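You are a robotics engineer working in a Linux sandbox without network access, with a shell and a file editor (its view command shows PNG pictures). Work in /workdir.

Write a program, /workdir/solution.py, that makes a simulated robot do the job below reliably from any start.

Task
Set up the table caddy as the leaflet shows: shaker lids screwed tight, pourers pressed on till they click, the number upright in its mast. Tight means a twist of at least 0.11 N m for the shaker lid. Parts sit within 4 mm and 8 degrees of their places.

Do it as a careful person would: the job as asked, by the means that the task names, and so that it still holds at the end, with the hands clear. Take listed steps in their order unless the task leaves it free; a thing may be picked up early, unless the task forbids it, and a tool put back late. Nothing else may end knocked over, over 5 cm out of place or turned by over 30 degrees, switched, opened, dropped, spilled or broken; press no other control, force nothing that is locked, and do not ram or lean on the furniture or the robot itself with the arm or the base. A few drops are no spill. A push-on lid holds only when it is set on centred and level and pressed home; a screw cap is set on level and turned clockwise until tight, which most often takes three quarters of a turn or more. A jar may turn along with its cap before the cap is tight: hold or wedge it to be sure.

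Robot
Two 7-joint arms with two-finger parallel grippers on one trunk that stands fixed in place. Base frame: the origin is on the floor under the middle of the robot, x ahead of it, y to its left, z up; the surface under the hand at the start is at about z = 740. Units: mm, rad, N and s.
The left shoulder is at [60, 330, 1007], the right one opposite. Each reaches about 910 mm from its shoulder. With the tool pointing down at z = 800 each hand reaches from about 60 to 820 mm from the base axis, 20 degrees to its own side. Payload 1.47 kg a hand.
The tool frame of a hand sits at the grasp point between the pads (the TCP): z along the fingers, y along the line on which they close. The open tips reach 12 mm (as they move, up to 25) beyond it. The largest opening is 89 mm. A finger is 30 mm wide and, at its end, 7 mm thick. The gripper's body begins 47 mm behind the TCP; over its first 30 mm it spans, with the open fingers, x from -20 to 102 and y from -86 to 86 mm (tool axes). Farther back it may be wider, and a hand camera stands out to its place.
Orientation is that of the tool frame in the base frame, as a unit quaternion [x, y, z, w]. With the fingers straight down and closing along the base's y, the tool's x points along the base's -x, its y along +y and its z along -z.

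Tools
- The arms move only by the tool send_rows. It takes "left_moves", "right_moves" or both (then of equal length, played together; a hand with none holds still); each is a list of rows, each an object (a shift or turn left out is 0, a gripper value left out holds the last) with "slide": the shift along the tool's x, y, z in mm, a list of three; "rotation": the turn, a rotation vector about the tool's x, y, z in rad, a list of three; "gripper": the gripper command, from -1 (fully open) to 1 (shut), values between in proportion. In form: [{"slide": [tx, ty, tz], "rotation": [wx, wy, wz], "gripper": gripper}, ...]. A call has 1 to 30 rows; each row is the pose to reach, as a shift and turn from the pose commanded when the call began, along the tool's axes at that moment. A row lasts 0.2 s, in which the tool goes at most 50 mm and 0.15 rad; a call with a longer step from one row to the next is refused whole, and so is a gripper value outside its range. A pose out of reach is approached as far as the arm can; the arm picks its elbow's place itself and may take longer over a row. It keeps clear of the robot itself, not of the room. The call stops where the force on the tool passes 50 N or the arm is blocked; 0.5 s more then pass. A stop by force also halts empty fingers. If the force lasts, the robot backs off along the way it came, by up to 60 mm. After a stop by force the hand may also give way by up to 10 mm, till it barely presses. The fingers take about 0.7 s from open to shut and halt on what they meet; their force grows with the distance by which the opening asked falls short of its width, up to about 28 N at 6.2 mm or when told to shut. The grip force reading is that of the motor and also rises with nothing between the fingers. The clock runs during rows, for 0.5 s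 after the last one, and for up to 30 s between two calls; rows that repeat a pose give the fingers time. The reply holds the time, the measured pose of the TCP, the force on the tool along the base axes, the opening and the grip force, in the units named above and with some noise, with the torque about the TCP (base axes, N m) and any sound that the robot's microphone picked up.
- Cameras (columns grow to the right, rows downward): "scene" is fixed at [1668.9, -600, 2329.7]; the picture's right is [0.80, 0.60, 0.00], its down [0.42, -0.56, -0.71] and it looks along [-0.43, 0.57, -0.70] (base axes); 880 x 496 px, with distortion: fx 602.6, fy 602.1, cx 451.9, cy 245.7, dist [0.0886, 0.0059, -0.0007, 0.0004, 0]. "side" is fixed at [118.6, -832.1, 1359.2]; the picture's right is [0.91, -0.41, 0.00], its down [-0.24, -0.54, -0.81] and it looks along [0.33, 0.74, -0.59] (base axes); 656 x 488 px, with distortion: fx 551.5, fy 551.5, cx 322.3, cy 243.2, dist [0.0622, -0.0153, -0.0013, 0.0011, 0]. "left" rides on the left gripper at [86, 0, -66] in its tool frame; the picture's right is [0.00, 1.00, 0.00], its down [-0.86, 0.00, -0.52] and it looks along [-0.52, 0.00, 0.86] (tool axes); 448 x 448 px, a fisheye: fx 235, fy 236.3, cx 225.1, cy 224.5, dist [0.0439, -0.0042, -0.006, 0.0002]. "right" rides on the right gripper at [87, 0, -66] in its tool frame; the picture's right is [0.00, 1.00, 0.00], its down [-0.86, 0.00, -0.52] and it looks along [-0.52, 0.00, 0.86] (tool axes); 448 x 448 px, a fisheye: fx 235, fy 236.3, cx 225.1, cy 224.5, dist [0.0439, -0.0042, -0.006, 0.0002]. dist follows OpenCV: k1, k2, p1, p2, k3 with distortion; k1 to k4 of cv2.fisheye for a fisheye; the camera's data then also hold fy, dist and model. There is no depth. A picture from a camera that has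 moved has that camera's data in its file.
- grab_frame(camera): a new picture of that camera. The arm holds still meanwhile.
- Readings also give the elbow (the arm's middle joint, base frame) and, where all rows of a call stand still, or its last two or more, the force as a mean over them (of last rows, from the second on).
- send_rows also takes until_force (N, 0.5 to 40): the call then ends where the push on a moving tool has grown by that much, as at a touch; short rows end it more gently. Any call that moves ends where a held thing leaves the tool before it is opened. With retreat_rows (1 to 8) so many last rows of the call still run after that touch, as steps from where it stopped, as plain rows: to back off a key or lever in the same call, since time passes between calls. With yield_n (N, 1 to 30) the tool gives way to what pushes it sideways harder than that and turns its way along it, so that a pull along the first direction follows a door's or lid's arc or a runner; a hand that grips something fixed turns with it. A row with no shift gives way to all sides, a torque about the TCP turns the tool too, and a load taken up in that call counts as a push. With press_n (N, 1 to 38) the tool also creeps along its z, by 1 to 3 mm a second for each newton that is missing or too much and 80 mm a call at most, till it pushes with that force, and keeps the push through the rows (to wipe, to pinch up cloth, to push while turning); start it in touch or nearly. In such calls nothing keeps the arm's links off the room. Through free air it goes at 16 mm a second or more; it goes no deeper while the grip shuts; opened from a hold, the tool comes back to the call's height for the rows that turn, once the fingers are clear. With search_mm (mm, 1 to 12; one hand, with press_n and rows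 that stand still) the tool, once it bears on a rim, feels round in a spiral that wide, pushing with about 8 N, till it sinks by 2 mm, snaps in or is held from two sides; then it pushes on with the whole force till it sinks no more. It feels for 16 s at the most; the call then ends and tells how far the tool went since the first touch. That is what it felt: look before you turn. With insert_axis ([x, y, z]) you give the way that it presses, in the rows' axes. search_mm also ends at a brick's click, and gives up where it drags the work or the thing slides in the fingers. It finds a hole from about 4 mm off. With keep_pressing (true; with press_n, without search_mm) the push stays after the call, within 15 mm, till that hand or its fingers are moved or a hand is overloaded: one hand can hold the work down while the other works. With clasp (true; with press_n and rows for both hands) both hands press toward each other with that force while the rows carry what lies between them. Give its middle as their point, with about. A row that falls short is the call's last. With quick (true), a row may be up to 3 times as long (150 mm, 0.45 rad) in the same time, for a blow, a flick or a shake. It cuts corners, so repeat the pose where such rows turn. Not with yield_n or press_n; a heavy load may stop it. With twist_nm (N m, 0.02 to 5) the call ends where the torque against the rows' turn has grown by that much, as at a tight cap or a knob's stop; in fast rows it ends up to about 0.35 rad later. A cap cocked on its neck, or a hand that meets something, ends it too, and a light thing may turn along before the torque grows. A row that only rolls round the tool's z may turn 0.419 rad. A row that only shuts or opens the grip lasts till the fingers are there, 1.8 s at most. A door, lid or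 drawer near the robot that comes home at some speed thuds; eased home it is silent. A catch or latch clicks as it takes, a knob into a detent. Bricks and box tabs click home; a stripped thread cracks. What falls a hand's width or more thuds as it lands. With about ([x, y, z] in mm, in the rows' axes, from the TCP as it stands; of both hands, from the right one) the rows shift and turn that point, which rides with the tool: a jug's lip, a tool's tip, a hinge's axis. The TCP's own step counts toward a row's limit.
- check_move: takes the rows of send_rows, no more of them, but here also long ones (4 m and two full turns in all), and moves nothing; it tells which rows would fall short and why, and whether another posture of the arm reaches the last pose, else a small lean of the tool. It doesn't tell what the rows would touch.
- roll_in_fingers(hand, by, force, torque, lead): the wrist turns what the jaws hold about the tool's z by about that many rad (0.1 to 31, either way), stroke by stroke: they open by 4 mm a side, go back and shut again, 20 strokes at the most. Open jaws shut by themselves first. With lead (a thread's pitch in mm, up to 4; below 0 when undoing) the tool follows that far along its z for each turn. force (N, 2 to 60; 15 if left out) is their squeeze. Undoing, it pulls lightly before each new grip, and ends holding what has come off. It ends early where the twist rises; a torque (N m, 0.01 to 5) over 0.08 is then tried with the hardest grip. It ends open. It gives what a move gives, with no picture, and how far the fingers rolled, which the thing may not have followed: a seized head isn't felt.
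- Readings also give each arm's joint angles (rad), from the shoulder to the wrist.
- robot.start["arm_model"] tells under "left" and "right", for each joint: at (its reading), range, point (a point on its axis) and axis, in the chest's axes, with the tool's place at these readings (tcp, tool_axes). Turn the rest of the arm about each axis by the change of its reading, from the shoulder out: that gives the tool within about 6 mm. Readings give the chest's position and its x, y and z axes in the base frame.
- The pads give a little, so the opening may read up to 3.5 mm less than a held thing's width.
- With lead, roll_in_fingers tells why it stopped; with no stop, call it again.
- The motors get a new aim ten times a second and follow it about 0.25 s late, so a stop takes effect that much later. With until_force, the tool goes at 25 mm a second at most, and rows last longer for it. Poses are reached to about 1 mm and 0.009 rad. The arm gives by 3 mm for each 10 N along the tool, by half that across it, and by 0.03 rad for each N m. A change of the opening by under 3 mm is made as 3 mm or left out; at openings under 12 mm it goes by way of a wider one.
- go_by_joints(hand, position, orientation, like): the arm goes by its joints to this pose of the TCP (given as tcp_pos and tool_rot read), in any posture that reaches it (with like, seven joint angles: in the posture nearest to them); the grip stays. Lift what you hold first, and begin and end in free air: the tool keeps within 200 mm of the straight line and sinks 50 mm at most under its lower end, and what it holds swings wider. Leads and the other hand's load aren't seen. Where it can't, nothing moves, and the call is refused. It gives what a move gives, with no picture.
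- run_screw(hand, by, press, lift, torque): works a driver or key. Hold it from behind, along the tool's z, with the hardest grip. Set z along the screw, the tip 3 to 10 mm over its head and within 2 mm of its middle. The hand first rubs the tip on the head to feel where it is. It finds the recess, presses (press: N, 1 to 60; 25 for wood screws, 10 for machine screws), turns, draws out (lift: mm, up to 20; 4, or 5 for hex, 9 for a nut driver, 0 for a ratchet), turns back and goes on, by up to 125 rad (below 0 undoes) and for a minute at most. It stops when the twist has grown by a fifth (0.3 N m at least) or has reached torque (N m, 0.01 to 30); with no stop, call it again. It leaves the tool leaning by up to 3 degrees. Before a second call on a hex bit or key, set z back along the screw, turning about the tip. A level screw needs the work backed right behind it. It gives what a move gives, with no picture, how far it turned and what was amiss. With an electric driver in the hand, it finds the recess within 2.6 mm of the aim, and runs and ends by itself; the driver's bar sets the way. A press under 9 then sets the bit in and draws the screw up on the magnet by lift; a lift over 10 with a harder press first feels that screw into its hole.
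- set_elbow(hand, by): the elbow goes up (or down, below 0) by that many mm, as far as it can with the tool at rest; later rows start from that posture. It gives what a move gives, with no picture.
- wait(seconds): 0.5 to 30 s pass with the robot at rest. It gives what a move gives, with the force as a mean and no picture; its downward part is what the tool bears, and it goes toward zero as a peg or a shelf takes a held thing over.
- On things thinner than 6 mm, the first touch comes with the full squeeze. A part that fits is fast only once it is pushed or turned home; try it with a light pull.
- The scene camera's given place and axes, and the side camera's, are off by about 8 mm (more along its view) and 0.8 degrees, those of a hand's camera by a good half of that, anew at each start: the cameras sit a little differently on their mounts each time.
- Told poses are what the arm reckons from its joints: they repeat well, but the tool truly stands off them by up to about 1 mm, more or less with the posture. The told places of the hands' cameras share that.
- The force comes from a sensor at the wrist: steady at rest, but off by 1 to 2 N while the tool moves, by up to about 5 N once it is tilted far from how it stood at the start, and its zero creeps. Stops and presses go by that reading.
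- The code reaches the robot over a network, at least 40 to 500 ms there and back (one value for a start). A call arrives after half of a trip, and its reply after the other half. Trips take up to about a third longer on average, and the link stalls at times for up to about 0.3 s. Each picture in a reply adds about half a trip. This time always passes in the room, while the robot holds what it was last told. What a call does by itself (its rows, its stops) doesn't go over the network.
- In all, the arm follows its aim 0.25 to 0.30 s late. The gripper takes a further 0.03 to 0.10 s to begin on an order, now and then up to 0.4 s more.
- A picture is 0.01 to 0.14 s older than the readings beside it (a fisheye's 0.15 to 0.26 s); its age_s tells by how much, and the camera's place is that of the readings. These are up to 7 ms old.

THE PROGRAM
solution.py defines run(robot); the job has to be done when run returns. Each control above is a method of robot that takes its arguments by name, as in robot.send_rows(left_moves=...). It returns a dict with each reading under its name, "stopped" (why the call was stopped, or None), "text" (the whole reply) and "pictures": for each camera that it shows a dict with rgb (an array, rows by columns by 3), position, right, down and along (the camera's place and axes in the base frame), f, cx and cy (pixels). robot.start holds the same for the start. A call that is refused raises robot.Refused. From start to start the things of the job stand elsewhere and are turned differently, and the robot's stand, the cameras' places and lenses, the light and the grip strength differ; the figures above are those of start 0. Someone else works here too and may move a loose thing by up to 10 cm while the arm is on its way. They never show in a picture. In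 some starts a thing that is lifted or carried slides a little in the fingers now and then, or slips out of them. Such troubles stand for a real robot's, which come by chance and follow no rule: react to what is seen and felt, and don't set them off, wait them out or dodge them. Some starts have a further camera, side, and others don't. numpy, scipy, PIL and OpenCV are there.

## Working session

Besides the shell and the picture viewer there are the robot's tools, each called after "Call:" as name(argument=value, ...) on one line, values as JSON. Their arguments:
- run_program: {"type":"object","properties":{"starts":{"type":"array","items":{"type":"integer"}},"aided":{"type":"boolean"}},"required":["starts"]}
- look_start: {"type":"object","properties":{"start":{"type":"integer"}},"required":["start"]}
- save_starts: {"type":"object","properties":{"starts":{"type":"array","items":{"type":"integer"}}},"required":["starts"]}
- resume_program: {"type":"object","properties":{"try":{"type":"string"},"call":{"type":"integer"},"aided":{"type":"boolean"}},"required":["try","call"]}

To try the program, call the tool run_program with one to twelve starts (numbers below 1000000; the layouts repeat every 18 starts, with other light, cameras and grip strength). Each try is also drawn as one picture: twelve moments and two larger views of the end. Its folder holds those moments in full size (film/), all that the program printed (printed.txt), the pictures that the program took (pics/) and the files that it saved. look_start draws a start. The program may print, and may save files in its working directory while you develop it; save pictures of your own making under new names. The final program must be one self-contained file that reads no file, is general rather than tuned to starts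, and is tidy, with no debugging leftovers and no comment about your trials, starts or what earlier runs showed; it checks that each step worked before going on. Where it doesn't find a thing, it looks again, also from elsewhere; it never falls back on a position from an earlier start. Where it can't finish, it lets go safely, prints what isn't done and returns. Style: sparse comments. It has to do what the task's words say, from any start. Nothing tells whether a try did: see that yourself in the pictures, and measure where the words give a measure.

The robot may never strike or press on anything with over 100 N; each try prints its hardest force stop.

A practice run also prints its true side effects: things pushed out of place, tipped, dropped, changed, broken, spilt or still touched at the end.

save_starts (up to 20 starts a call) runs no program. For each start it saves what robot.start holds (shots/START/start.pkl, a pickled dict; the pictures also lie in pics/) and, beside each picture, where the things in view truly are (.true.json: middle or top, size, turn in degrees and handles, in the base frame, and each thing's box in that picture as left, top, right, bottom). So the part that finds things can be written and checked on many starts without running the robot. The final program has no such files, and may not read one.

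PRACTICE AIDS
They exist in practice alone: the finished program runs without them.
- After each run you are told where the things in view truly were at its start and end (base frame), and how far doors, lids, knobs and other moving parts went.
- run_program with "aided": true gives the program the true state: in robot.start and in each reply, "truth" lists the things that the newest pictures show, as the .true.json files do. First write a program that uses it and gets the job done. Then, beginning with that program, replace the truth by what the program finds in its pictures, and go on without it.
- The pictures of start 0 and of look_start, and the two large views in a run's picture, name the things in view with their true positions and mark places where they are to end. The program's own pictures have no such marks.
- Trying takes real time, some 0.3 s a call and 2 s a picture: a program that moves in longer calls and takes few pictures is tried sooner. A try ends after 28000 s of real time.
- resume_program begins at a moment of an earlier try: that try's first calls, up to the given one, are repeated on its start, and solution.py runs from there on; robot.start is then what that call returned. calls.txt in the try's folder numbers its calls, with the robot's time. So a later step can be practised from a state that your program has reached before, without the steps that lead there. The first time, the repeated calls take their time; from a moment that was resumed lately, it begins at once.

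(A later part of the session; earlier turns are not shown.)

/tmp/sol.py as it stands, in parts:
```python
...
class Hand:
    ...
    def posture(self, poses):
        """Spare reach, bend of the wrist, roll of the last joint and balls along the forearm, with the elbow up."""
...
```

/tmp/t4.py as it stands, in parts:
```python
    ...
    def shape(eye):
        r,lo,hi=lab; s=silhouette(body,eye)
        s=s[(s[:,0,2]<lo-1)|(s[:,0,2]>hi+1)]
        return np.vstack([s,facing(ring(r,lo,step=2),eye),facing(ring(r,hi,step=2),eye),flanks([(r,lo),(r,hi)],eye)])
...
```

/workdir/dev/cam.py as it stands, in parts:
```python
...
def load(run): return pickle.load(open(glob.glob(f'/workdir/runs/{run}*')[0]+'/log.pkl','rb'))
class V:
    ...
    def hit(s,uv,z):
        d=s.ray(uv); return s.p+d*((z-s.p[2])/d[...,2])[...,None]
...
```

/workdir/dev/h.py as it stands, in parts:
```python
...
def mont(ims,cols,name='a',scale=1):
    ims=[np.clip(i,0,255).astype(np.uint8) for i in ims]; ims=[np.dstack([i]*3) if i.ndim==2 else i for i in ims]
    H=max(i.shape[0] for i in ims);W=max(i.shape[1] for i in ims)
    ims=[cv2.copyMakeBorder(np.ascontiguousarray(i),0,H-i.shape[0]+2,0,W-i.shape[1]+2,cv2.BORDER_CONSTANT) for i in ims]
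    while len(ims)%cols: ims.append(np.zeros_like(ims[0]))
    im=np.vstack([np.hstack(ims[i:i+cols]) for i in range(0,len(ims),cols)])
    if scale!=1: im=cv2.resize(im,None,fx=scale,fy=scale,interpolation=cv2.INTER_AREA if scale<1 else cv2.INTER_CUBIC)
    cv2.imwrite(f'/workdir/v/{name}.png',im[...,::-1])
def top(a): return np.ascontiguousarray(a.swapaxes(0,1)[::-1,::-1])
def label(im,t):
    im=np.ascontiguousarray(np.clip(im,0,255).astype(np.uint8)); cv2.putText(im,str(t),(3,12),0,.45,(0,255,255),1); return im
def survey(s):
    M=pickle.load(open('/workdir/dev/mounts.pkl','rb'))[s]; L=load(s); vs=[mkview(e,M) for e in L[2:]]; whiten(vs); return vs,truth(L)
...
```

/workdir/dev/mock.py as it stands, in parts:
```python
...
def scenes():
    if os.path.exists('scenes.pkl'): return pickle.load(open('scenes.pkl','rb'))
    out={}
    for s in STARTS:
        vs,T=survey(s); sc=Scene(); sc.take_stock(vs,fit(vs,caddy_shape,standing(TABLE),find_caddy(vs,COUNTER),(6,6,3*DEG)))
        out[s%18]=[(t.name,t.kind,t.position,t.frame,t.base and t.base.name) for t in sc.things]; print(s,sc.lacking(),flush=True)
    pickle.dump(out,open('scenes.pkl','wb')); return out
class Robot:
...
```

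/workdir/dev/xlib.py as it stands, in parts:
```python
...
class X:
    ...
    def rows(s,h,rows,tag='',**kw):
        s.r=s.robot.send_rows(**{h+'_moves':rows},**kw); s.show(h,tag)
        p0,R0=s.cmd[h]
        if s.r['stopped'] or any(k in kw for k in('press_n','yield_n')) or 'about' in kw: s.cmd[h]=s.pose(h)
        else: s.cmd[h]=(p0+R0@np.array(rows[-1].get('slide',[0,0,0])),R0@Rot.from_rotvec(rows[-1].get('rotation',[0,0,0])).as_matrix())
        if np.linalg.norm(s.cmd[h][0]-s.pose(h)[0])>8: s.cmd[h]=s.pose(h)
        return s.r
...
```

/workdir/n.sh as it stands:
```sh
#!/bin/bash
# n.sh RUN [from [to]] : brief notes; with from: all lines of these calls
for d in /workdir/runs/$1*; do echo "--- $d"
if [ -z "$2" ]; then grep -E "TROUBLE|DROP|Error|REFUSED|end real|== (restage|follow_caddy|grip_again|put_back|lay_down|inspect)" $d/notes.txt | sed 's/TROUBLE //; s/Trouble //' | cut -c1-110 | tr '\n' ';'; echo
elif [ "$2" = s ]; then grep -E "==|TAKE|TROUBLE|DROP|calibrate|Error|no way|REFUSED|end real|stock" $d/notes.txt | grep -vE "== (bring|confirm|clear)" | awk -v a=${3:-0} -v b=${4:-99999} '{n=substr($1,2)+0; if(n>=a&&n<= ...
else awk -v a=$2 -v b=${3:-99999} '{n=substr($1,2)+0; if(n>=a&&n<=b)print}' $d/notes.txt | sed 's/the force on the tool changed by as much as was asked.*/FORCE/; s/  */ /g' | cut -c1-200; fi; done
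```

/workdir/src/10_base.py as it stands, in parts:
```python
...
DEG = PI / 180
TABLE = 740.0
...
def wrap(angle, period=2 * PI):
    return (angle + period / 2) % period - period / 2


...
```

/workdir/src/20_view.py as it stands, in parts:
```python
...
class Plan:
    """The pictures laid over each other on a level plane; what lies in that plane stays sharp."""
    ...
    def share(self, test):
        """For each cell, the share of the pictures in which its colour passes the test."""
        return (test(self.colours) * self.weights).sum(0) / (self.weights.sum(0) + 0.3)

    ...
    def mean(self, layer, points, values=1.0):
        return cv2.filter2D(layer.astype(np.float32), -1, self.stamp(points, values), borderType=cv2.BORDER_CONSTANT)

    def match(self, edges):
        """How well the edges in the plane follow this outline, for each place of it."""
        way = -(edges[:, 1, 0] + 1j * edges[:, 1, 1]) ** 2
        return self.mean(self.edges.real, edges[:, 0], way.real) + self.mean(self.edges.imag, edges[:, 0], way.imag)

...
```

```bash
cd /workdir && ./n.sh 036_start104 472 487 | grep -v " fit "| cut -c1-210; ./n.sh 036_start108 536 549 | grep -v " fit "| cut -c1-210;  ./n.sh 036_start108 603 612 | grep -v " fit "| cut -c1-210
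```

```text
--- /workdir/runs/036_start104
[472 842s] > r 3 [ 628.5 -418.6 806.4] 25.5 -0.4 F [0.1, 0.9, 0.5] Tz 0.01 w 29.6 j67 [1.058, -0.103] 
[473 846s] > r 17 [ 529.5 -217.9 809.2] -79.6 -0.0 F [-0.2, 0.4, 0.4] Tz 0.0 w 29.6 j67 [0.759, 1.969] 
[474 848s] > r 5 {'until_force': 12} [ 529. -218. 797.7] -79.6 0.1 F [0.2, 0.6, 0.3] Tz 0.0 w 29.6 j67 [0.735, 1.986] 
[475 852s] > r 17 {'until_force': 3} [ 529.2 -217.7 766.4] -79.6 0.1 F [0.0, 1.0, 0.6] Tz 0.0 w 29.6 j67 [0.675, 2.033] FORCE
[476 853s] > r 3 [ 529.3 -217.8 766.4] -79.6 -0.0 F [0.1, 0.8, 0.6] Tz 0.0 w 29.6 j67 [0.674, 2.033] 
[477 854s] > r 1 {'g': 0.02} [ 529.3 -217.8 766.4] -79.6 -0.0 F [0.2, 0.9, 0.7] Tz 0.0 w 43.7 j67 [0.674, 2.033] 
[478 856s] > r 6 [ 529.5 -217.8 816.5] -79.6 0.1 F [0.2, 0.7, 0.4] Tz 0.0 w 43.7 j67 [0.763, 1.939] 
[479 856s] TAKE pourer right cost 2.3 yaw 100 lean 62 set 140
[480 858s] > r 1 {'g': -0.1} [ 529.5 -217.8 816.4] -79.6 0.1 F [0.2, 0.8, 0.5] Tz 0.0 w 48.8 j67 [0.763, 1.939] 
[482 859s] > r 3 [ 529.3 -217.7 827.8] -79.6 0.1 F [0.3, 0.6, 0.4] Tz 0.0 w 48.8 j67 [0.785, 1.916] 
[483 864s] > r 22 [ 530.8 -224.1 840.4] 57.0 0.0 F [0.2, 0.5, 0.4] Tz 0.0 w 48.8 j67 [1.004, -0.213] 
[484 868s] > r 17 [ 533.3 -230.2 832.6] 100.2 61.0 F [0.2, 0.9, 0.4] Tz 0.03 w 48.8 j67 [1.072, -1.497] the arm was blocked (forearm on something outside); the com 
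[484 868s] TROUBLE Trouble the right hand was stopped: stopped in row 17 (right hand): the arm was blocked (forearm on something outside); the commanded pose is now the measured one
[484 868s] == clear
[485 870s] > r 6 [ 532.9 -230.3 876.8] 100.1 61.1 F [0.0, 0.9, 0.3] Tz 0.01 w 48.8 j67 [1.108, -1.443] 
[486 872s] > r 0 {'by': 250} [ 533.9 -229.4 877.1] 100.4 61.2 F [0.5, 1.3, 0.8] Tz 0.09 w 48.8 j67 [1.278, -2.335] {'right hand out of reach, approached as far as the arm can': 'row 1'}
--- /workdir/runs/036_start108
[536 902s] > r 3 [ 397.8 -481.6 810.6] -12.2 -15.8 F [-0.2, 0.1, -0.2] Tz -0.02 w 29.6 j67 [1.244, 0.443] 
[537 905s] > r 12 [ 390.4 -429.6 812.3] 60.0 -16.0 F [0.4, 0.4, 0.8] Tz 0.0 w 29.6 j67 [1.316, -0.363] 
[538 906s] > r 5 {'until_force': 12} [ 390.5 -430.1 800.2] 60.0 -16.0 F [0.2, 0.1, 0.3] Tz -0.01 w 29.6 j67 [1.29, -0.349] 
[539 910s] > r 16 {'until_force': 3} [ 390.6 -430.8 769.9] 59.9 -16.0 F [0.4, 0.0, 0.4] Tz -0.01 w 29.6 j67 [1.23, -0.309] FORCE
[540 911s] > r 3 [ 390.6 -430.9 769.9] 59.9 -16.0 F [0.2, 0.4, 0.2] Tz 0.0 w 29.6 j67 [1.23, -0.309] 
[541 912s] > r 1 {'g': 0.02} [ 390.6 -430.8 769.9] 59.9 -16.0 F [0.6, -0.1, 0.2] Tz -0.02 w 43.7 j67 [1.23, -0.309] 
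[542 914s] > r 6 [ 390.6 -431.2 820. ] 59.9 -16.0 F [0.0, 0.2, 0.0] Tz 0.0 w 43.7 j67 [1.312, -0.384] 
[543 914s] TAKE pourer right cost 1.5 yaw 60 lean 62 set 80
[544 915s] > r 1 {'g': -0.1} [ 390.6 -431.2 820. ] 59.9 -16.0 F [0.2, 0.3, -0.1] Tz -0.01 w 48.8 j67 [1.312, -0.384] 
[546 916s] > r 3 [ 390.7 -431. 832.2] 59.9 -16.0 F [0.3, 0.1, 0.1] Tz -0.01 w 48.8 j67 [1.337, -0.398] 
[547 920s] > r 13 [ 388.1 -435.9 830.1] 59.8 45.0 F [-0.4, 0.0, -0.1] Tz -0.06 w 48.8 j67 [0.986, -1.091] the arm was blocked (forearm on something outside); the com 
[547 920s] TROUBLE Trouble the right hand was stopped: stopped in row 11 (right hand): the arm was blocked (forearm on something outside); the commanded pose is now the measured one
[547 920s] == clear
[548 921s] > r 6 [ 387.8 -435.3 875.3] 59.8 45.1 F [0.0, -0.2, 0.0] Tz -0.02 w 48.8 j67 [1.052, -1.051] 
[549 923s] > r 0 {'by': 250} [ 387.8 -435.7 875.1] 59.9 44.9 F [-0.4, 0.4, 0.0] Tz -0.07 w 48.8 j67 [0.843, -2.059] 
--- /workdir/runs/036_start108
[603 990s] look 83
[605 993s] > r 10 [ 319.8 -405.1 1010.1] -120.0 -0.2 F [0.5, -0.1, 0.2] Tz 0.0 w 88.9 j67 [1.485, 2.327] 
[606 993s] look 84
[606 993s] stock [] caddy(349,-113) leaflet(600,27) shelf(1045,27) holder(498,-291) chili*(356,-79) cheese*(423,-89) herbs*(286,-69) mast*(503,-246) card*(494,-330) lid*(423,-89) oil*(411,-161) vinega
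[606 993s] == press_pourer vinegar
[607 993s] TAKE pourer right cost 4.0 yaw 60 lean 48 set 110
[608 1010s] > r 1 {'g': -0.1} [ 319.8 -405.1 1010.1] -119.9 -0.2 F [0.2, 0.0, 0.1] Tz 0.0 w 48.8 j67 [1.485, 2.327] 
[610 1015s] > r 22 [ 361.7 -423.8 894.3] 9.8 0.3 F [0.1, 0.2, 0.3] Tz -0.01 w 48.8 j67 [1.477, 0.368] 
[611 1019s] > r 16 [ 379.9 -433.3 844.7] 60.3 23.8 F [0.0, 0.2, 0.3] Tz -0.02 w 48.8 j67 [1.304, -0.721] the arm was blocked (forearm on something outside); the com 
[611 1019s] TROUBLE Trouble the right hand was stopped: stopped in row 13 (right hand): the arm was blocked (forearm on something outside); the commanded pose is now the measured one
[611 1019s] == clear
[612 1021s] > r 6 [ 379.8 -433.3 890.1] 60.3 24.0 F [0.1, 0.0, 0.0] Tz 0.0 w 48.8 j67 [1.365, -0.705] 
```

```bash
cd /workdir && sed -n '543,550p' runs/036_start108/calls.txt; sed -n '482,486p' runs/036_start104/calls.txt; cat dev/build.py; cat dev/xlib.py | head -40; grep -l "arm was blocked" runs/*/notes.txt
```

```text
543 913.9 s check_move
544 914.9 s send_rows
545 915.0 s check_move
546 916.2 s send_rows
547 919.6 s send_rows
548 921.4 s send_rows
549 923.3 s set_elbow
550 923.4 s check_move
482 858.9 s send_rows
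483 864.0 s send_rows
484 868.1 s send_rows
485 870.0 s send_rows
486 872.1 s set_elbow
import glob,sys
def source(extra=(),upto='99'):
    return ''.join(open(f).read() for f in sorted(glob.glob('/workdir/src/*.py')) if f.split('/')[-1][:2]<=upto)+''.join('\n'+open(f).read() for f in extra)
if __name__=='__main__':
    open('/workdir/solution.py','w').write(source(sys.argv[1:]))
import numpy as np, pickle
from scipy.spatial.transform import Rotation as Rot
np.set_printoptions(precision=2,suppress=True,linewidth=200)
DOWN=np.diag([-1.,1,-1])
def Rz(a): return Rot.from_euler('z',a,degrees=True).as_matrix()
def Ry(a): return Rot.from_euler('y',a,degrees=True).as_matrix()
def Rx(a): return Rot.from_euler('x',a,degrees=True).as_matrix()
def gcmd(w): return float(np.clip(1-2*w/88.8,-1,1))
class X:
    def __init__(s,robot):
        s.robot=robot; s.r=robot.start; s.log=[]; s.truth=robot.start.get('truth'); s.cmd={h:s.pose(h) for h in('left','right')}
    def pose(s,h): return np.array(s.r[h+'_tcp_pos'],float), Rot.from_quat(s.r[h+'_tool_rot']).as_matrix()
    def show(s,h,tag=''):
        r=s.r
        extra={k:v for k,v in r.items() if not(k.startswith(('left_','right_','chest')) or k in('text','pictures','truth','clock','stopped') or k=='stops so far' or 'joints allow' in k or k.startswith('stopped in'))}
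        print(f"{tag:10s} t={r['clock']} {h[0]} p={r[h+'_tcp_pos']} F={r[h+'_ft_force']} T={r[h+'_wrist_torque']} w={r[h+'_grip_width']}",(r['stopped'] or '').split('):')[-1][:70],extra or '')
    def rows(s,h,rows,tag='',**kw):
        s.r=s.robot.send_rows(**{h+'_moves':rows},**kw); s.show(h,tag)
        p0,R0=s.cmd[h]
        if s.r['stopped'] or any(k in kw for k in('press_n','yield_n')) or 'about' in kw: s.cmd[h]=s.pose(h)
        else: s.cmd[h]=(p0+R0@np.array(rows[-1].get('slide',[0,0,0])),R0@Rot.from_rotvec(rows[-1].get('rotation',[0,0,0])).as_matrix())
        if np.linalg.norm(s.cmd[h][0]-s.pose(h)[0])>8: s.cmd[h]=s.pose(h)
        return s.r
    def go(s,h,p,R=None,g=None,step=40,hold=1,tag='go',**kw):
        p0,R0=s.cmd[h]
        if R is None: R=R0
        d=R0.T@(np.array(p,float)-p0); w=Rot.from_matrix(R0.T@R).as_rotvec()
        n=int(max(1,np.ceil(np.linalg.norm(d)/step),np.ceil(np.linalg.norm(w)/.13)))
        if n>28:
            s.go(h,p0+R0@d*27/n,R0@Rot.from_rotvec(w*27/n).as_matrix(),g,step,0,tag,**kw)
            return s.r if s.r['stopped'] else s.go(h,p,R,g,step,hold,tag,**kw)
        rows=[dict(slide=list(d*(i+1)/n),rotation=list(w*(i+1)/n)) for i in range(n)]
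        rows+=[dict(rows[-1]) for _ in range(hold)]
        if g is not None:
            for r in rows: r['gripper']=gcmd(g)
        return s.rows(h,rows,tag,**kw)
    def exact(s,h,p,R=None,**kw):
        R=s.cmd[h][1] if R is None else R
        s.go(h,p,R,**kw)
        for i in range(2):
runs/033_start1/notes.txt
runs/033_start4/notes.txt
runs/036_start104/notes.txt
runs/036_start108/notes.txt
```

View /workdir/start0/pics/000_scene.png

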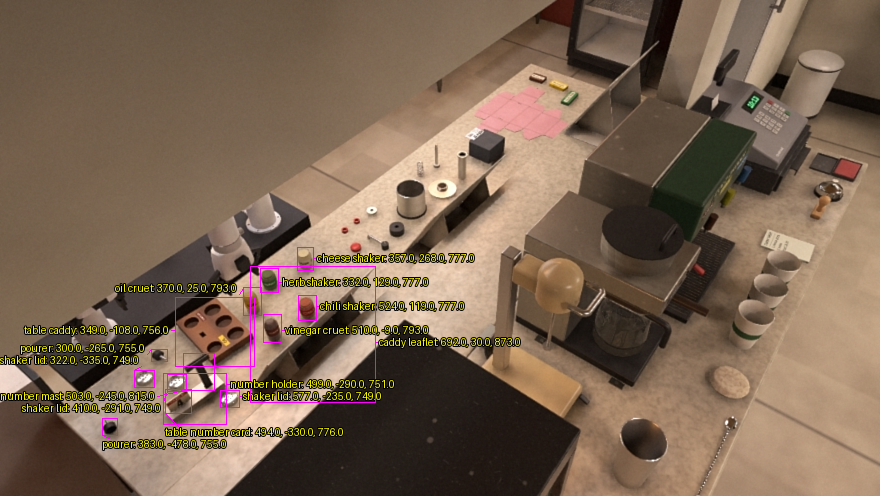

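```bash
cd /workdir && grep -B1 "arm was blocked" runs/033_start1/notes.txt runs/033_start4/notes.txt | grep " > " | cut -c1-220; cat > solution.py <<'E'
import numpy as np
def run(robot):
    s=robot.start
    print({k:v for k,v in s.items() if k.startswith('right') or k=='stopped'})
    for c in ('scene','side','right'):
        try: robot.grab_frame(camera=c)
        except robot.Refused as e: print(c,e)
    from scipy.spatial.transform import Rotation as R
    def axes(yaw,lean):
        a=np.array([np.cos(yaw),np.sin(yaw),0]); r=np.array([np.sin(yaw),-np.cos(yaw),0]); u=np.array([0,0,1.])
        return np.stack([np.cos(lean)*a+np.sin(lean)*u,r,np.sin(lean)*a-np.cos(lean)*u],-1)
    for p,y,l in (([330,60,1150],-95,85),):
        try:
            robot.go_by_joints(hand='left',position=p,orientation=R.from_matrix(axes(np.radians(y),np.radians(l))).as_quat().tolist())
            robot.grab_frame(camera='left')
        except robot.Refused as e: print(e)
E
```

```text
runs/033_start1/notes.txt-[1256 2126s]    > r 16 {'until_force': 4} [ 667.3 -121.4  875.5] -90.1 -42.0 F [0.7, 0.4, 2.5] Tz -0.01 w 29.6 j67 [1.285, 2.279]  the force on the tool changed by as much as was asked; the  
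runs/033_start1/notes.txt:[1257 2140s]    > r 3 {'press_n': 6, 'search_mm': 4} [ 661.2 -105.8  881.7] -88.6 -42.3 F [0.9, 1.8, 2.8] Tz 0.0 w 29.6 j67 [1.25, 2.272]  the arm was blocked (forearm on something outside); the
runs/033_start1/notes.txt-[1265 2150s]    > r 16 {'until_force': 4} [ 668.4 -119.3  875.4] -89.9 -42.0 F [0.6, 0.9, 2.5] Tz -0.02 w 29.6 j67 [1.244, 2.264]  the force on the tool changed by as much as was asked; the  
runs/033_start1/notes.txt:[1266 2159s]    > r 3 {'press_n': 6, 'search_mm': 4} [ 663.8 -116.2  876.6] -88.9 -42.4 F [0.2, 1.1, 1.7] Tz -0.05 w 29.6 j67 [1.227, 2.248]  the arm was blocked (forearm on something outside); 
runs/033_start4/notes.txt-[750 1230s]    > r 22  [ 355.  -386.2  899.5] 6.1 37.8 F [0.5, 0.2, -0.1] Tz 0.02 w 50.1 j67 [0.653, 0.218]  
runs/033_start4/notes.txt:[751 1233s]    > r 15  [ 354.9 -395.8  858.5] 51.7 49.8 F [0.8, 0.4, -0.3] Tz 0.08 w 50.1 j67 [0.894, -1.011]  the arm was blocked (forearm on something outside); the com 
runs/033_start4/notes.txt-[812 1322s]    > r 22  [ 344.8 -404.5  891.2] 21.4 40.2 F [0.5, 0.3, 0.0] Tz 0.03 w 50.1 j67 [0.682, -0.377]  
runs/033_start4/notes.txt:[813 1326s]    > r 13  [ 351.2 -408.3  846.4] 68.9 52.5 F [0.6, 0.0, -0.1] Tz 0.09 w 50.1 j67 [1.094, -1.325]  the arm was blocked; the commanded pose is now the measured 
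runs/033_start4/notes.txt-[871 1410s]    > r 1 {'g': -0.13} [ 319.6 -314.5 1009.7] -120.1 0.2 F [0.5, 0.2, 0.2] Tz 0.01 w 50.1 j67 [1.426, 1.798]  
runs/033_start4/notes.txt:[873 1414s]    > r 22  [ 339.3 -369.5  902.8] 3.2 33.8 F [0.4, 0.3, -0.2] Tz 0.01 w 50.1 j67 [1.168, 0.443]  the arm was blocked (forearm on something outside); the com 
runs/033_start4/notes.txt-[933 1502s]    > r 22  [ 354.8 -387.4  897.7] 6.6 37.7 F [0.7, 0.0, 0.1] Tz 0.05 w 50.1 j67 [0.667, 0.216]  
runs/033_start4/notes.txt:[934 1505s]    > r 15  [ 355.3 -397.4  856.8] 52.4 49.6 F [0.6, -0.1, -0.2] Tz 0.09 w 50.1 j67 [0.901, -1.023]  the arm was blocked (forearm on something outside); the com 
runs/033_start4/notes.txt-[994 1593s]    > r 22  [ 345.  -405.2  891.3] 21.1 40.0 F [0.8, -0.1, -0.2] Tz 0.07 w 50.1 j67 [0.682, -0.372]  
runs/033_start4/notes.txt:[995 1596s]    > r 13  [ 351.1 -405.8  849. ] 66.5 52.9 F [0.5, 0.0, -0.1] Tz 0.1 w 50.1 j67 [1.063, -1.297]  the arm was blocked (forearm on something outside); the com 
```

Call:
resume_program(try="036_start108", call=547, aided=true)

```text
start 108: the program ran to its end; ended at 924 s after 5 calls; force stops 0; side effects: none; picture: runs/037_start108/film.png
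truly, at the start (base frame, mm): table caddy middle [349.0, -108.0, 756.0], turned 173.0 degrees; cheese shaker middle [357.0, 268.0, 777.0], turned 34.0 degrees; chili shaker middle [524.0, 119.0, 777.0], turned 66.0 degrees; herb shaker middle [332.0, 129.0, 777.0], turned -65.0 degrees; oil cruet middle [370.0, 24.0, 793.0], turned 67.0 degrees; vinegar cruet middle [510.0, -9.0, 793.0], turned -47.0 degrees; number mast middle [503.0, -246.0, 815.0], turned -96.0 degrees; table number card middle [494.0, -330.0, 776.0], turned -96.0 degrees; shaker lid middle [322.0, -335.0, 749.0], turned -35.0 degrees; shaker lid middle [577.0, -235.0, 749.0], turned 84.0 degrees; shaker lid middle [410.0, -291.0, 749.0], turned -101.0 degrees; pourer middle [300.0, -265.0, 755.0], turned 7.0 degrees; pourer middle [383.0, -478.0, 755.0], turned 168.0 degrees; caddy leaflet middle [692.0, 30.0, 873.0], turned -88.0 degrees; number holder middle [498.0, -290.0, 751.0], turned -96.0 degrees
truly, at the end (base frame, mm): table caddy middle [349.0, -113.0, 756.0], turned 171.0 degrees; cheese shaker middle [421.0, -89.0, 785.0], turned 17.0 degrees; chili shaker middle [353.0, -80.0, 785.0], turned 23.0 degrees; herb shaker middle [286.0, -68.0, 785.0], turned 180.0 degrees; oil cruet middle [411.0, -161.0, 801.0], turned 67.0 degrees; vinegar cruet middle [277.0, -138.0, 801.0], turned -46.0 degrees; number mast middle [503.0, -246.0, 815.0], turned -96.0 degrees; table number card middle [494.0, -330.0, 776.0], turned -96.0 degrees; shaker lid middle [353.0, -80.0, 819.0], turned 123.0 degrees; shaker lid middle [421.0, -89.0, 819.0], turned -93.0 degrees; shaker lid middle [286.0, -68.0, 819.0], turned 26.0 degrees; pourer middle [411.0, -161.0, 863.0], turned -151.0 degrees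; pourer middle [382.0, -442.0, 755.0], turned 150.0 degrees; number holder middle [498.0, -290.0, 751.0], turned -96.0 degrees
{'stopped': 'stopped in row 11 (right hand): the arm was blocked (forearm on something outside); the commanded pose is now the measured one', 'right_tcp_pos': [388.1, -435.7, 830.0], 'right_tool_rot': [0.8, 0.461, 0.333, -0.189], 'right_ft_force': [-0.4, 0.0, -0.1], 'right_wrist_torque': [0.03, -0.03, -0.06], 'right_grip_width': 48.8, 'right_grip_force': 0.1, 'right_joint angles': [-2.395, 1.499, 1.468, 2.599, -0.942, 0.986, -1.091], 'right_elbow': [-118.9, -566.9, 1022.9], "right joints allow a turn about the tool's z of": [5.585, -2.094]}
```

```bash
cd /workdir && ls runs/037_start108/pics; python3 -c "
import cv2,glob,numpy as np
ims=[cv2.imread(f) for f in sorted(glob.glob('runs/037_start108/pics/*.png'))[-4:]]
print([i.shape for i in ims])
H=500; ims=[cv2.copyMakeBorder(i,0,H-i.shape[0],0,880-i.shape[1],0) for i in ims]
cv2.imwrite('v/a.png',np.vstack([np.hstack(ims[:2]),np.hstack(ims[2:])]))"
```

```text
599_scene.json
599_scene.png
600_side.json
600_side.png
601_right.json
601_right.png
603_left.json
603_left.png
[(496, 880, 3), (488, 656, 3), (448, 448, 3), (448, 448, 3)]
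```

View /workdir/v/a.png

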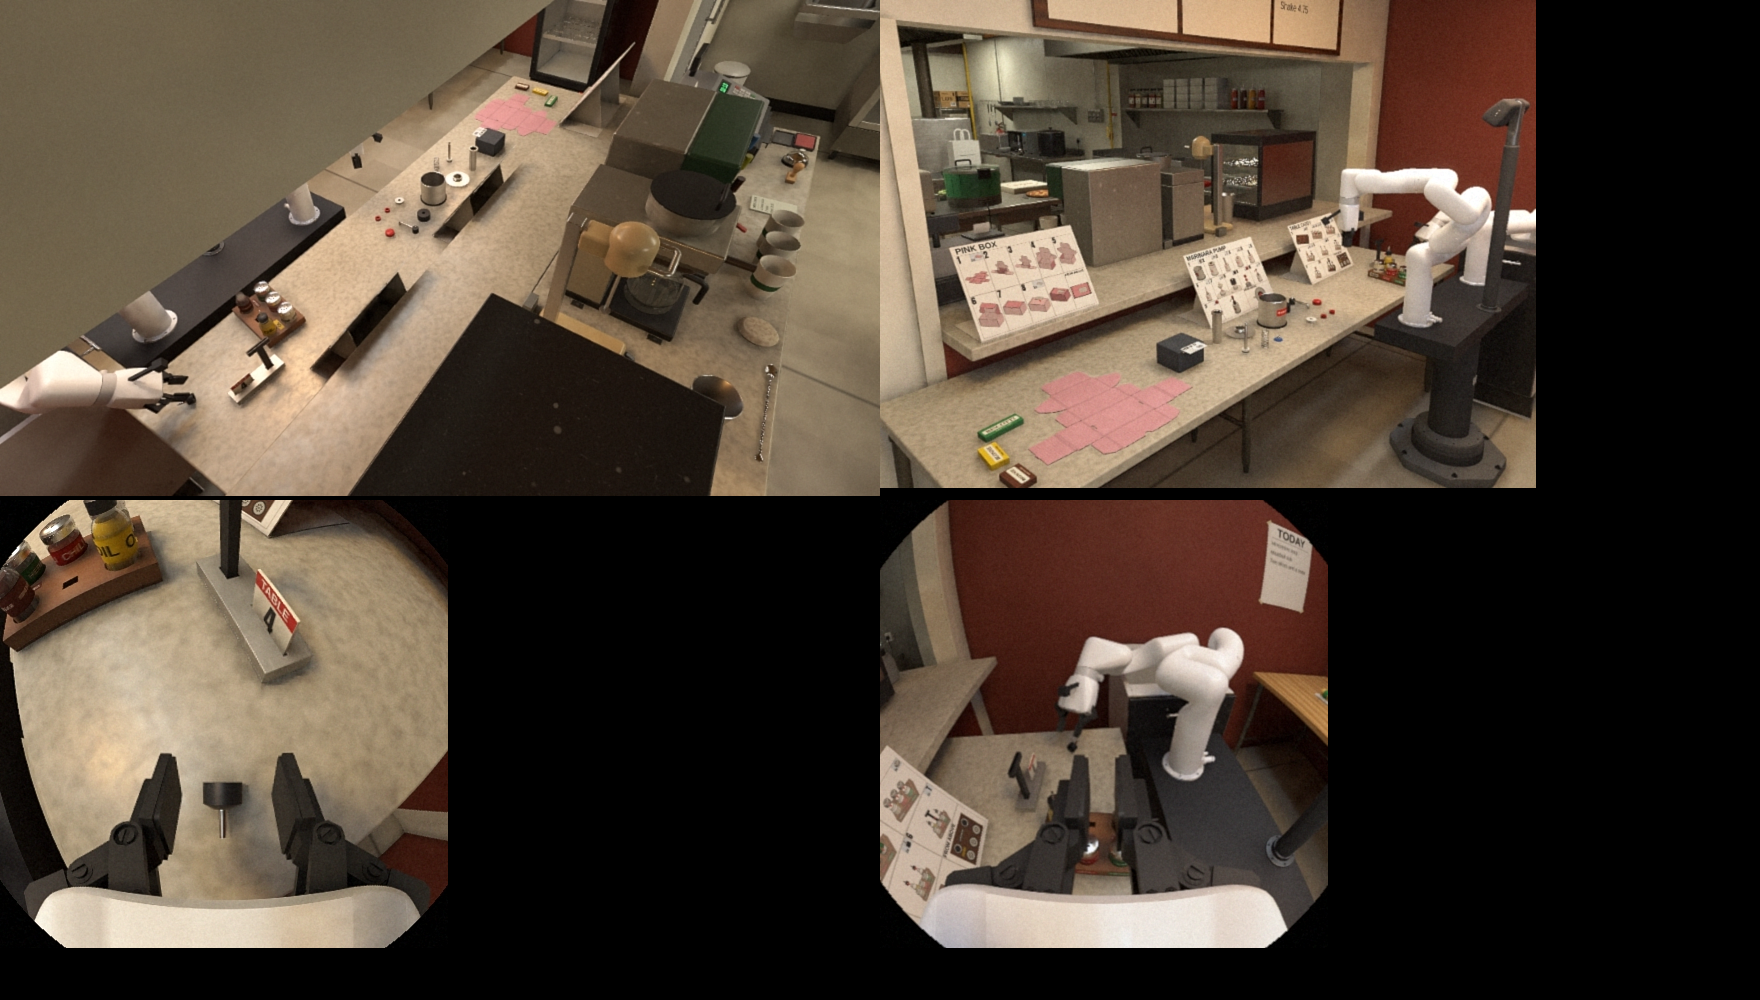

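```bash
cd /workdir && python3 -c "
import cv2,glob,numpy as np
d='runs/037_start108/pics/'
a=cv2.imread(d+'599_scene.png')[316:496,0:240]; b=cv2.imread(d+'603_left.png')[140:320,160:400]; c=cv2.imread(d+'600_side.png')[200:440,540:656]
f=lambda i,k:cv2.resize(np.clip((i/255.)**0.6*255,0,255).astype(np.uint8),None,fx=k,fy=k,interpolation=cv2.INTER_CUBIC)
cv2.imwrite('v/a.png',np.hstack([f(a,3),f(b,3),f(c,2.25)]))"; cat runs/037_start108/pics/603_left.json | tr -d ' \n' | cut -c1-400; echo; cat runs/037_start108/pics/599_scene.json | tr -d ' \n' | cut -c1-400; cat dev/cam.py | head -30
```

```text
{"position":[333.6,118.6,1242.5],"right":[-0.9963,0.0869,-0.0026],"down":[0.0533,0.5882,-0.807],"along":[-0.0687,-0.8041,-0.5906],"f":235.0,"cx":225.1,"cy":224.5,"fy":236.3,"dist":[0.0439,-0.0042,-0.006,0.0002],"model":"fisheye","age_s":0.211}

{"position":[1354.3,-540.4,2035.4],"right":[0.8435,0.5371,0.0],"down":[0.3829,-0.6012,-0.7014],"along":[-0.3767,0.5916,-0.7128],"f":439.6,"cx":451.9,"cy":245.7,"fy":439.2,"dist":[0.0886,0.0059,-0.0007,0.0004,0],"model":"radial","age_s":0.029}
import numpy as np, cv2, pickle, glob
from scipy.spatial.transform import Rotation as Rot
from scipy.optimize import least_squares
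np.set_printoptions(precision=2,suppress=True,linewidth=200)
def load(run): return pickle.load(open(glob.glob(f'/workdir/runs/{run}*')[0]+'/log.pkl','rb'))
class V:
    def __init__(s,pic,c=np.zeros(6)):
        s.pic=pic; s.rgb=pic['rgb']; A=np.array([pic['right'],pic['down'],pic['along']],float).T
        U,_,Vt=np.linalg.svd(A); s.R0=U@Vt; s.p0=np.array(pic['position'],float); s.k=np.array(pic['dist']); s.f=np.array([pic['f'],pic['fy']]); s.c=np.array([pic['cx'],pic['cy']]); s.set(c)
    def set(s,c):
        s.p=s.p0+s.R0@c[:3]; s.R=s.R0@Rot.from_rotvec(np.array(c[3:6])/100).as_matrix(); return s
    def proj(s,P):
        q=(np.asarray(P,float)-s.p)@s.R; r=np.hypot(q[...,0],q[...,1])+1e-9; t=np.arctan2(r,q[...,2]); t2=t*t; k=s.k
        td=t*(1+t2*(k[0]+t2*(k[1]+t2*(k[2]+t2*k[3])))); td=np.where(t>1.35,3,td)
        return q[...,:2]*(td/r)[...,None]*s.f+s.c
    def ray(s,uv):
        m=(np.asarray(uv,float)-s.c)/s.f; td=np.hypot(m[...,0],m[...,1])+1e-9; t=td.copy(); k=s.k
        for _ in range(8):
            t2=t*t; t=td/(1+t2*(k[0]+t2*(k[1]+t2*(k[2]+t2*k[3]))))
        return np.concatenate([m*(np.sin(t)/td)[...,None],np.cos(t)[...,None]],-1)@s.R.T
    def hit(s,uv,z):
        d=s.ray(uv); return s.p+d*((z-s.p[2])/d[...,2])[...,None]
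    def rect(s,o,ex,ey,n,m,img=None):
        j,i=np.meshgrid(np.arange(n),np.arange(m)); P=np.asarray(o,float)+j[...,None]*np.asarray(ex,float)+i[...,None]*np.asarray(ey,float)
        uv=s.proj(P).astype(np.float32)
        return cv2.remap(s.rgb if img is None else img,uv[...,0],uv[...,1],cv2.INTER_CUBIC)
def freemask():
    m=np.zeros((448,448),np.uint8); cv2.circle(m,(224,224),235,1,-1); m[350:]=0
    cv2.fillPoly(m,[np.array([[0,320],[70,300],[105,245],[150,245],[165,330],[165,448],[0,448]]),np.array([[448,320],[378,300],[343,245],[298,245],[283,330],[283,448],[448,448]])],0)
    return m
```

View /workdir/v/a.png

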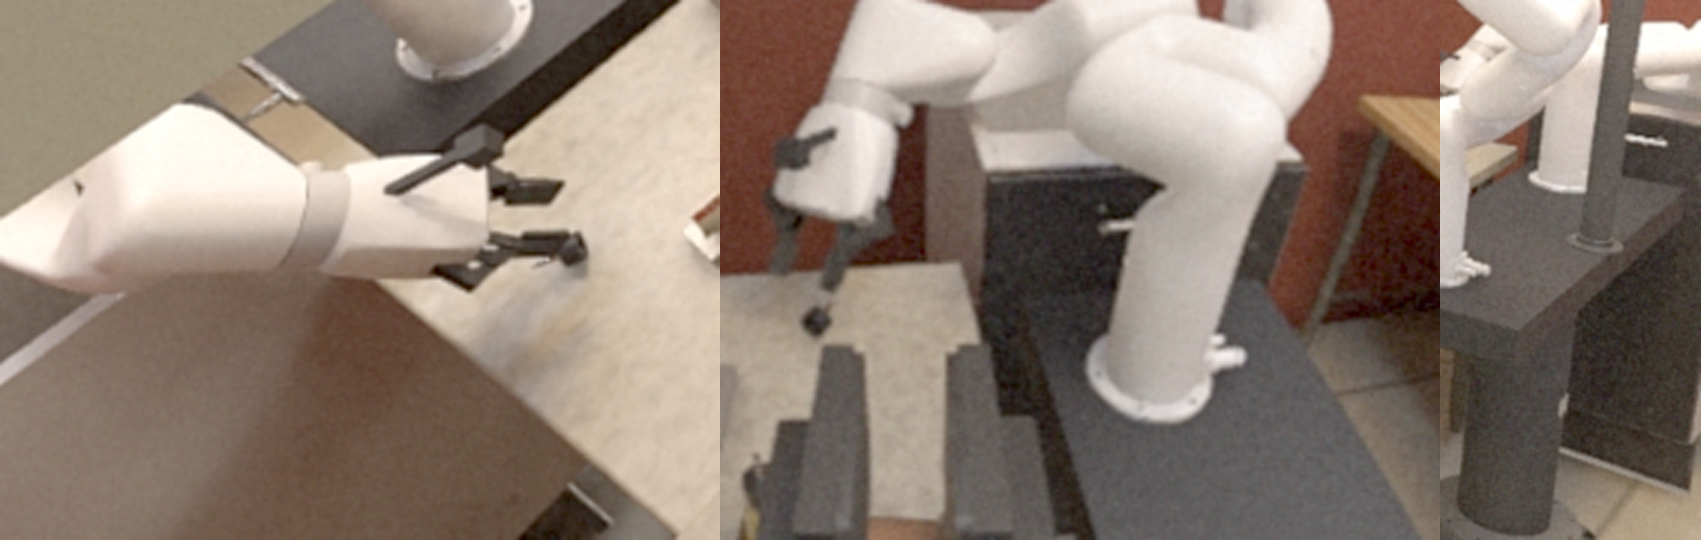

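```bash
cd /workdir/dev && cat > /tmp/cab.py <<'E'
from cam import *
import json
d='/workdir/runs/037_start108/pics/'
L=json.load(open(d+'603_left.json')); L['rgb']=None; L=V(L)
S=json.load(open(d+'599_scene.json')); D=json.load(open(d+'600_side.json'))
def pray(S,uv):
    K=np.array([[S['f'],0,S['cx']],[0,S['fy'],S['cy']],[0,0,1]]); m=cv2.undistortPoints(np.array([[uv]],float),K,np.array(S['dist']))[0,0]
    return np.array(S['position']),np.array([S['right'],S['down'],S['along']]).T@[*m,1]
l=lambda u,v:((u-720)/3+160,v/3+140); s=lambda u,v:(u/3,v/3+316)
print('counter corner',L.hit(l(962,262),740),L.hit(l(730,275),740))
for uv in (s(380,285),s(680,535)):
    p,r=pray(S,uv); print('counter edge',p+r*(740-p[2])/r[2])
for z in (860,900,940): print('worktop corners',z,L.hit(l(985,170),z),L.hit(l(1303,165),z))
for uv in (s(0,385),s(120,297)):
    p,r=pray(S,uv); print('upstand top',[p+r*(x-p[0])/r[0] for x in (170,200,230)])
p,r=pray(S,s(575,450)); print('back bottom',[p+r*(z-p[2])/r[2] for z in (0,50,100)])
p,r=pray(D,((1690-1440)/2.25+540,490/2.25+200)); print('floor corner',p+r*(0-p[2])/r[2])
p,r=pray(D,((1560-1440)/2.25+540,450/2.25+200)); print('floor edge',p+r*(0-p[2])/r[2])
p,r=pray(D,((1660-1440)/2.25+540,112/2.25+200)); print('top edge',[p+r*(y-p[1])/r[1] for y in (-560,-600,-640)])
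E
PYTHONPATH=.:$PYTHONPATH python3 /tmp/cab.py; cd ..; grep -h -m1 stock runs/036*/notes.txt | grep -o "leaflet([^)]*)" | tr '\n' ' '; ls shots | tr '\n' ' '; ls shots/14 shots/14/pics
```

```text
counter corner [ 221.39 -543.58  740.  ] [ 497.28 -542.67  740.  ]
counter edge [ 236.23 -539.51  740.  ]
counter edge [ 663.51 -535.97  740.  ]
worktop corners 860 [ 199.07 -549.77  860.  ] [-207.68 -543.39  860.  ]
worktop corners 900 [ 213.14 -479.88  900.  ] [-151.08 -474.17  900.  ]
worktop corners 940 [ 227.21 -409.98  940.  ] [ -94.47 -404.94  940.  ]
upstand top [array([ 170.  , -727.65,  858.84]), array([ 200.  , -722.91,  888.64]), array([ 230.  , -718.16,  918.45])]
upstand top [array([ 170.  , -648.54,  860.8 ]), array([ 200.  , -645.8 ,  890.55]), array([ 230.  , -643.06,  920.31])]
back bottom [array([  54.28, -538.87,   -0.  ]), array([  86.22, -538.91,   50.  ]), array([ 118.15, -538.95,  100.  ])]
floor corner [-187.77 -614.      0.  ]
floor edge [  76.1  -585.61    0.  ]
top edge [array([ -32.25, -560.  ,  873.71]), array([ -22.74, -600.  ,  863.77]), array([ -13.22, -640.  ,  853.84])]
leaflet(751,26) leaflet(831,117) leaflet(694,-90) leaflet(784,15) leaflet(802,-3) leaflet(571,66) leaflet(702,-52) leaflet(795,2) leaflet(599,27) leaflet(805,19) leaflet(811,1) leaflet(593,19) 0 1 10 11 12 13 14 15 16 17 2 3 4 5 6 7 8 9 shots/14:
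pics
start.pkl

shots/14/pics:
000_left.json
000_left.png
000_left.true.json
000_right.json
000_right.png
000_right.true.json
000_scene.json
000_scene.png
000_scene.true.json
000_side.json
000_side.png
000_side.true.json
```

```bash
cd /workdir/dev && cat > /tmp/dr.py <<'E'
from mock import *
import re
R=Robot(); H={h[0]:Hand(R,h) for h in('left','right')}; rows=[]
for f in sorted(glob.glob('/workdir/runs/036*/notes.txt')):
    last={}
    for l in open(f):
        m=re.match(r'\[(\d+) .*?> (\w) (\d+) (\{.*?\})? *\[(.*?)\] (\S+) (\S+) F .*j67 \[(.*?), (.*?)\]',l)
        if not m: continue
        h=H[m[2]]; p=np.r_[[float(x) for x in m[5].split()],float(m[6])*DEG,float(m[7])*DEG]; sp,b,r,_=h.posture(p); dev=wrap(h.side*float(m[9])-r)
        if m[2] in last: rows.append((f[18:26],int(m[1]),m[2],int(m[3]),dev,dev-last[m[2]][0],wrap(r-last[m[2]][1]),p,last[m[2]][2],sp))
        last[m[2]]=dev,r,p
print(len(rows),'elbow calls',sum(r[3]==0 for r in rows)); np.set_printoptions(precision=0,suppress=True)
print(np.percentile([abs(r[4]) for r in rows],(50,90,99))*100)
for r in rows:
    if abs(r[4])>0.6 and abs(r[5])>0.25: print(*r[:4],'dev %.2f ddev %.2f droll %.2f'%r[4:7],r[8]/[1,1,1,DEG,DEG],r[7]/[1,1,1,DEG,DEG],'%.0f'%r[9])
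E
PYTHONPATH=.:$PYTHONPATH python3 /tmp/dr.py | cut -c1-170 | awk 'NR<3 || NR%2==0' | head -50
```

```text
7129 elbow calls 38
[22. 51. 73.]
start101 434 l 12 dev 0.79 ddev 0.75 droll -1.68 [ 530.  325. 1013.  120.    0.] [ 310.  451. 1049.   50.   -0.] 296
start101 737 r 21 dev 0.61 ddev 0.62 droll -1.28 [ 525. -251.  812.   -5.    0.] [ 597. -271.  814. -100.  -42.] 206
start101 978 l 14 dev 0.90 ddev 0.96 droll -1.87 [ 530.  235. 1010.  120.   -0.] [ 309.  450. 1050.   50.   -0.] 296
start101 1126 r 0 dev -0.71 ddev -1.36 droll 0.00 [551. -91. 797. -36.  55.] [552. -90. 797. -37.  54.] 230
start102 1023 r 19 dev -0.78 ddev -0.81 droll 0.81 [ 526.  -48. 1020.  -40.   10.] [ 310. -450. 1051.  -50.    0.] 296
start103 324 r 22 dev -0.63 ddev -0.50 droll 0.94 [525.  62. 826. -40.  24.] [ 329. -404. 1039.  -49.    2.] 311
start103 865 r 16 dev 0.64 ddev 0.38 droll 1.07 [ 600. -325.  831.   49.    0.] [ 601. -330.  831.  100.   48.] 119
start104 417 r 18 dev -0.60 ddev -0.43 droll -1.70 [ 310. -449. 1050.  -50.    0.] [ 496. -119.  842.  -91.   48.] 121
start105 553 r 22 dev 0.64 ddev 0.36 droll -1.01 [ 311. -450. 1050.  -50.   -0.] [336.  82. 925. -26.  -0.] 198
start105 832 r 22 dev 0.62 ddev 0.27 droll 2.37 [ 347. -404. 1010. -120.   -0.] [ 506. -327.  939.   25.   30.] 358
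start106 83 r 19 dev -0.70 ddev -0.30 droll -0.41 [492. -73. 893.  30.  -0.] [ 310. -450. 1050.  -50.    0.] 296
start108 114 r 22 dev 0.70 ddev 0.38 droll -0.96 [ 309. -450. 1050.  -50.    0.] [329.  76. 896. -23.   0.] 216
start108 271 r 21 dev -0.88 ddev -0.39 droll 2.33 [ 320. -404. 1010. -120.    0.] [ 310. -391.  825.   20.  -16.] 395
start108 593 r 12 dev -0.63 ddev -0.29 droll 1.61 [ 360. -105. 1030.   45.   15.] [ 360. -255. 1002.  115.   10.] 305
start108 672 r 22 dev -0.79 ddev -0.43 droll 2.53 [ 320. -315. 1010. -120.   -0.] [ 361. -391.  892.   10.   -0.] 383
start108 765 r 0 dev -0.66 ddev -1.00 droll 0.00 [ 390. -422.  797.  -99.   48.] [ 391. -423.  798.  -99.   48.] 351
start108 864 r 18 dev -0.95 ddev -0.64 droll 1.20 [ 290.  -24. 1021.  -40.   10.] [ 310. -450. 1049.  -50.    0.] 297
```

```bash
cd /workdir/dev && cat > /tmp/ce.py <<'E'
from mock import *
SC=scenes(); ims=[]
for s in STARTS:
    vs,T=survey(s); lf=[t for t in SC[s%18] if t[0]=='leaflet'][0][2]
    plan=Plan(vs,TABLE,(lf[0]-480,-780),(lf[0],300),4.0)
    light=plan.share(lambda c:c.mean(-1)>0.6)
    px=plan.edges.real[70:].mean(0); py=-plan.edges.real[:90,35:].mean(1)
    X=plan.points[0,:,0]; Y=plan.points[:90,0,1]
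    def pk(p,X):
        o=[]; p=p.copy()
        for _ in range(2): i=p.argmax(); o.append('%.0f(%.2f)'%(X[i],p[i])); p[max(i-4,0):i+5]=-1
        return o
    print(s,lf[:2].round(),pk(px,X-lf[0]),'%.0f'%X[px.argmax()],pk(py,Y))
    if s<18 and s%3==1: ims.append(label(top((plan.colours*plan.weights[...,None]).sum(0)/(plan.weights.sum(0)[...,None]+1e-3)*170),s))
mont(ims,3,scale=1.7)
E
PYTHONPATH=.:$PYTHONPATH python3 /tmp/ce.py
```

```text
0 [599.  26.] ['-440(0.83)', '-376(0.81)'] 159 ['-536(0.86)', '-588(0.19)']
1 [806.  19.] ['-384(0.83)', '-252(0.28)'] 422 ['-536(0.84)', '-588(0.19)']
2 [812.  -0.] ['-388(0.86)', '-116(0.22)'] 424 ['-536(0.83)', '-596(0.27)']
3 [592.  19.] ['-432(0.78)', '-372(0.69)'] 160 ['-536(0.83)', '-592(0.14)']
4 [584.  58.] ['-424(0.83)', '-360(0.77)'] 160 ['-536(0.86)', '-600(0.16)']
5 [685. -11.] ['-360(0.79)', '-468(0.47)'] 325 ['-536(0.86)', '-596(0.16)']
6 [759.  44.] ['-384(0.82)', '-24(0.32)'] 375 ['-536(0.84)', '-596(0.14)']
7 [808.  31.] ['-388(0.87)', '-120(0.17)'] 420 ['-536(0.83)', '-596(0.24)']
8 [811.  13.] ['-388(0.87)', '-280(0.15)'] 423 ['-536(0.85)', '-588(0.20)']
9 [800.  -6.] ['-376(0.87)', '-200(0.29)'] 424 ['-536(0.85)', '-592(0.19)']
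10 [750.  24.] ['-380(0.84)', '-12(0.25)'] 370 ['-540(0.83)', '-596(0.27)']
29 [832. 117.] ['-360(0.79)', '-212(0.28)'] 472 ['-536(0.84)', '-596(0.22)']
12 [694. -92.] ['-368(0.82)', '-472(0.48)'] 326 ['-636(0.63)', '-564(0.05)']
13 [784.  14.] ['-360(0.86)', '-188(0.26)'] 424 ['-540(0.85)', '-600(0.16)']
14 [802.  -4.] ['-380(0.87)', '-8(0.17)'] 422 ['-536(0.85)', '-596(0.17)']
15 [572.  67.] ['-408(0.82)', '-348(0.81)'] 164 ['-536(0.84)', '-596(0.14)']
16 [702. -52.] ['-380(0.85)', '-96(0.27)'] 322 ['-636(0.73)', '-596(0.07)']
17 [795.   2.] ['-372(0.78)', '-220(0.26)'] 423 ['-584(0.79)', '-612(0.20)']
```

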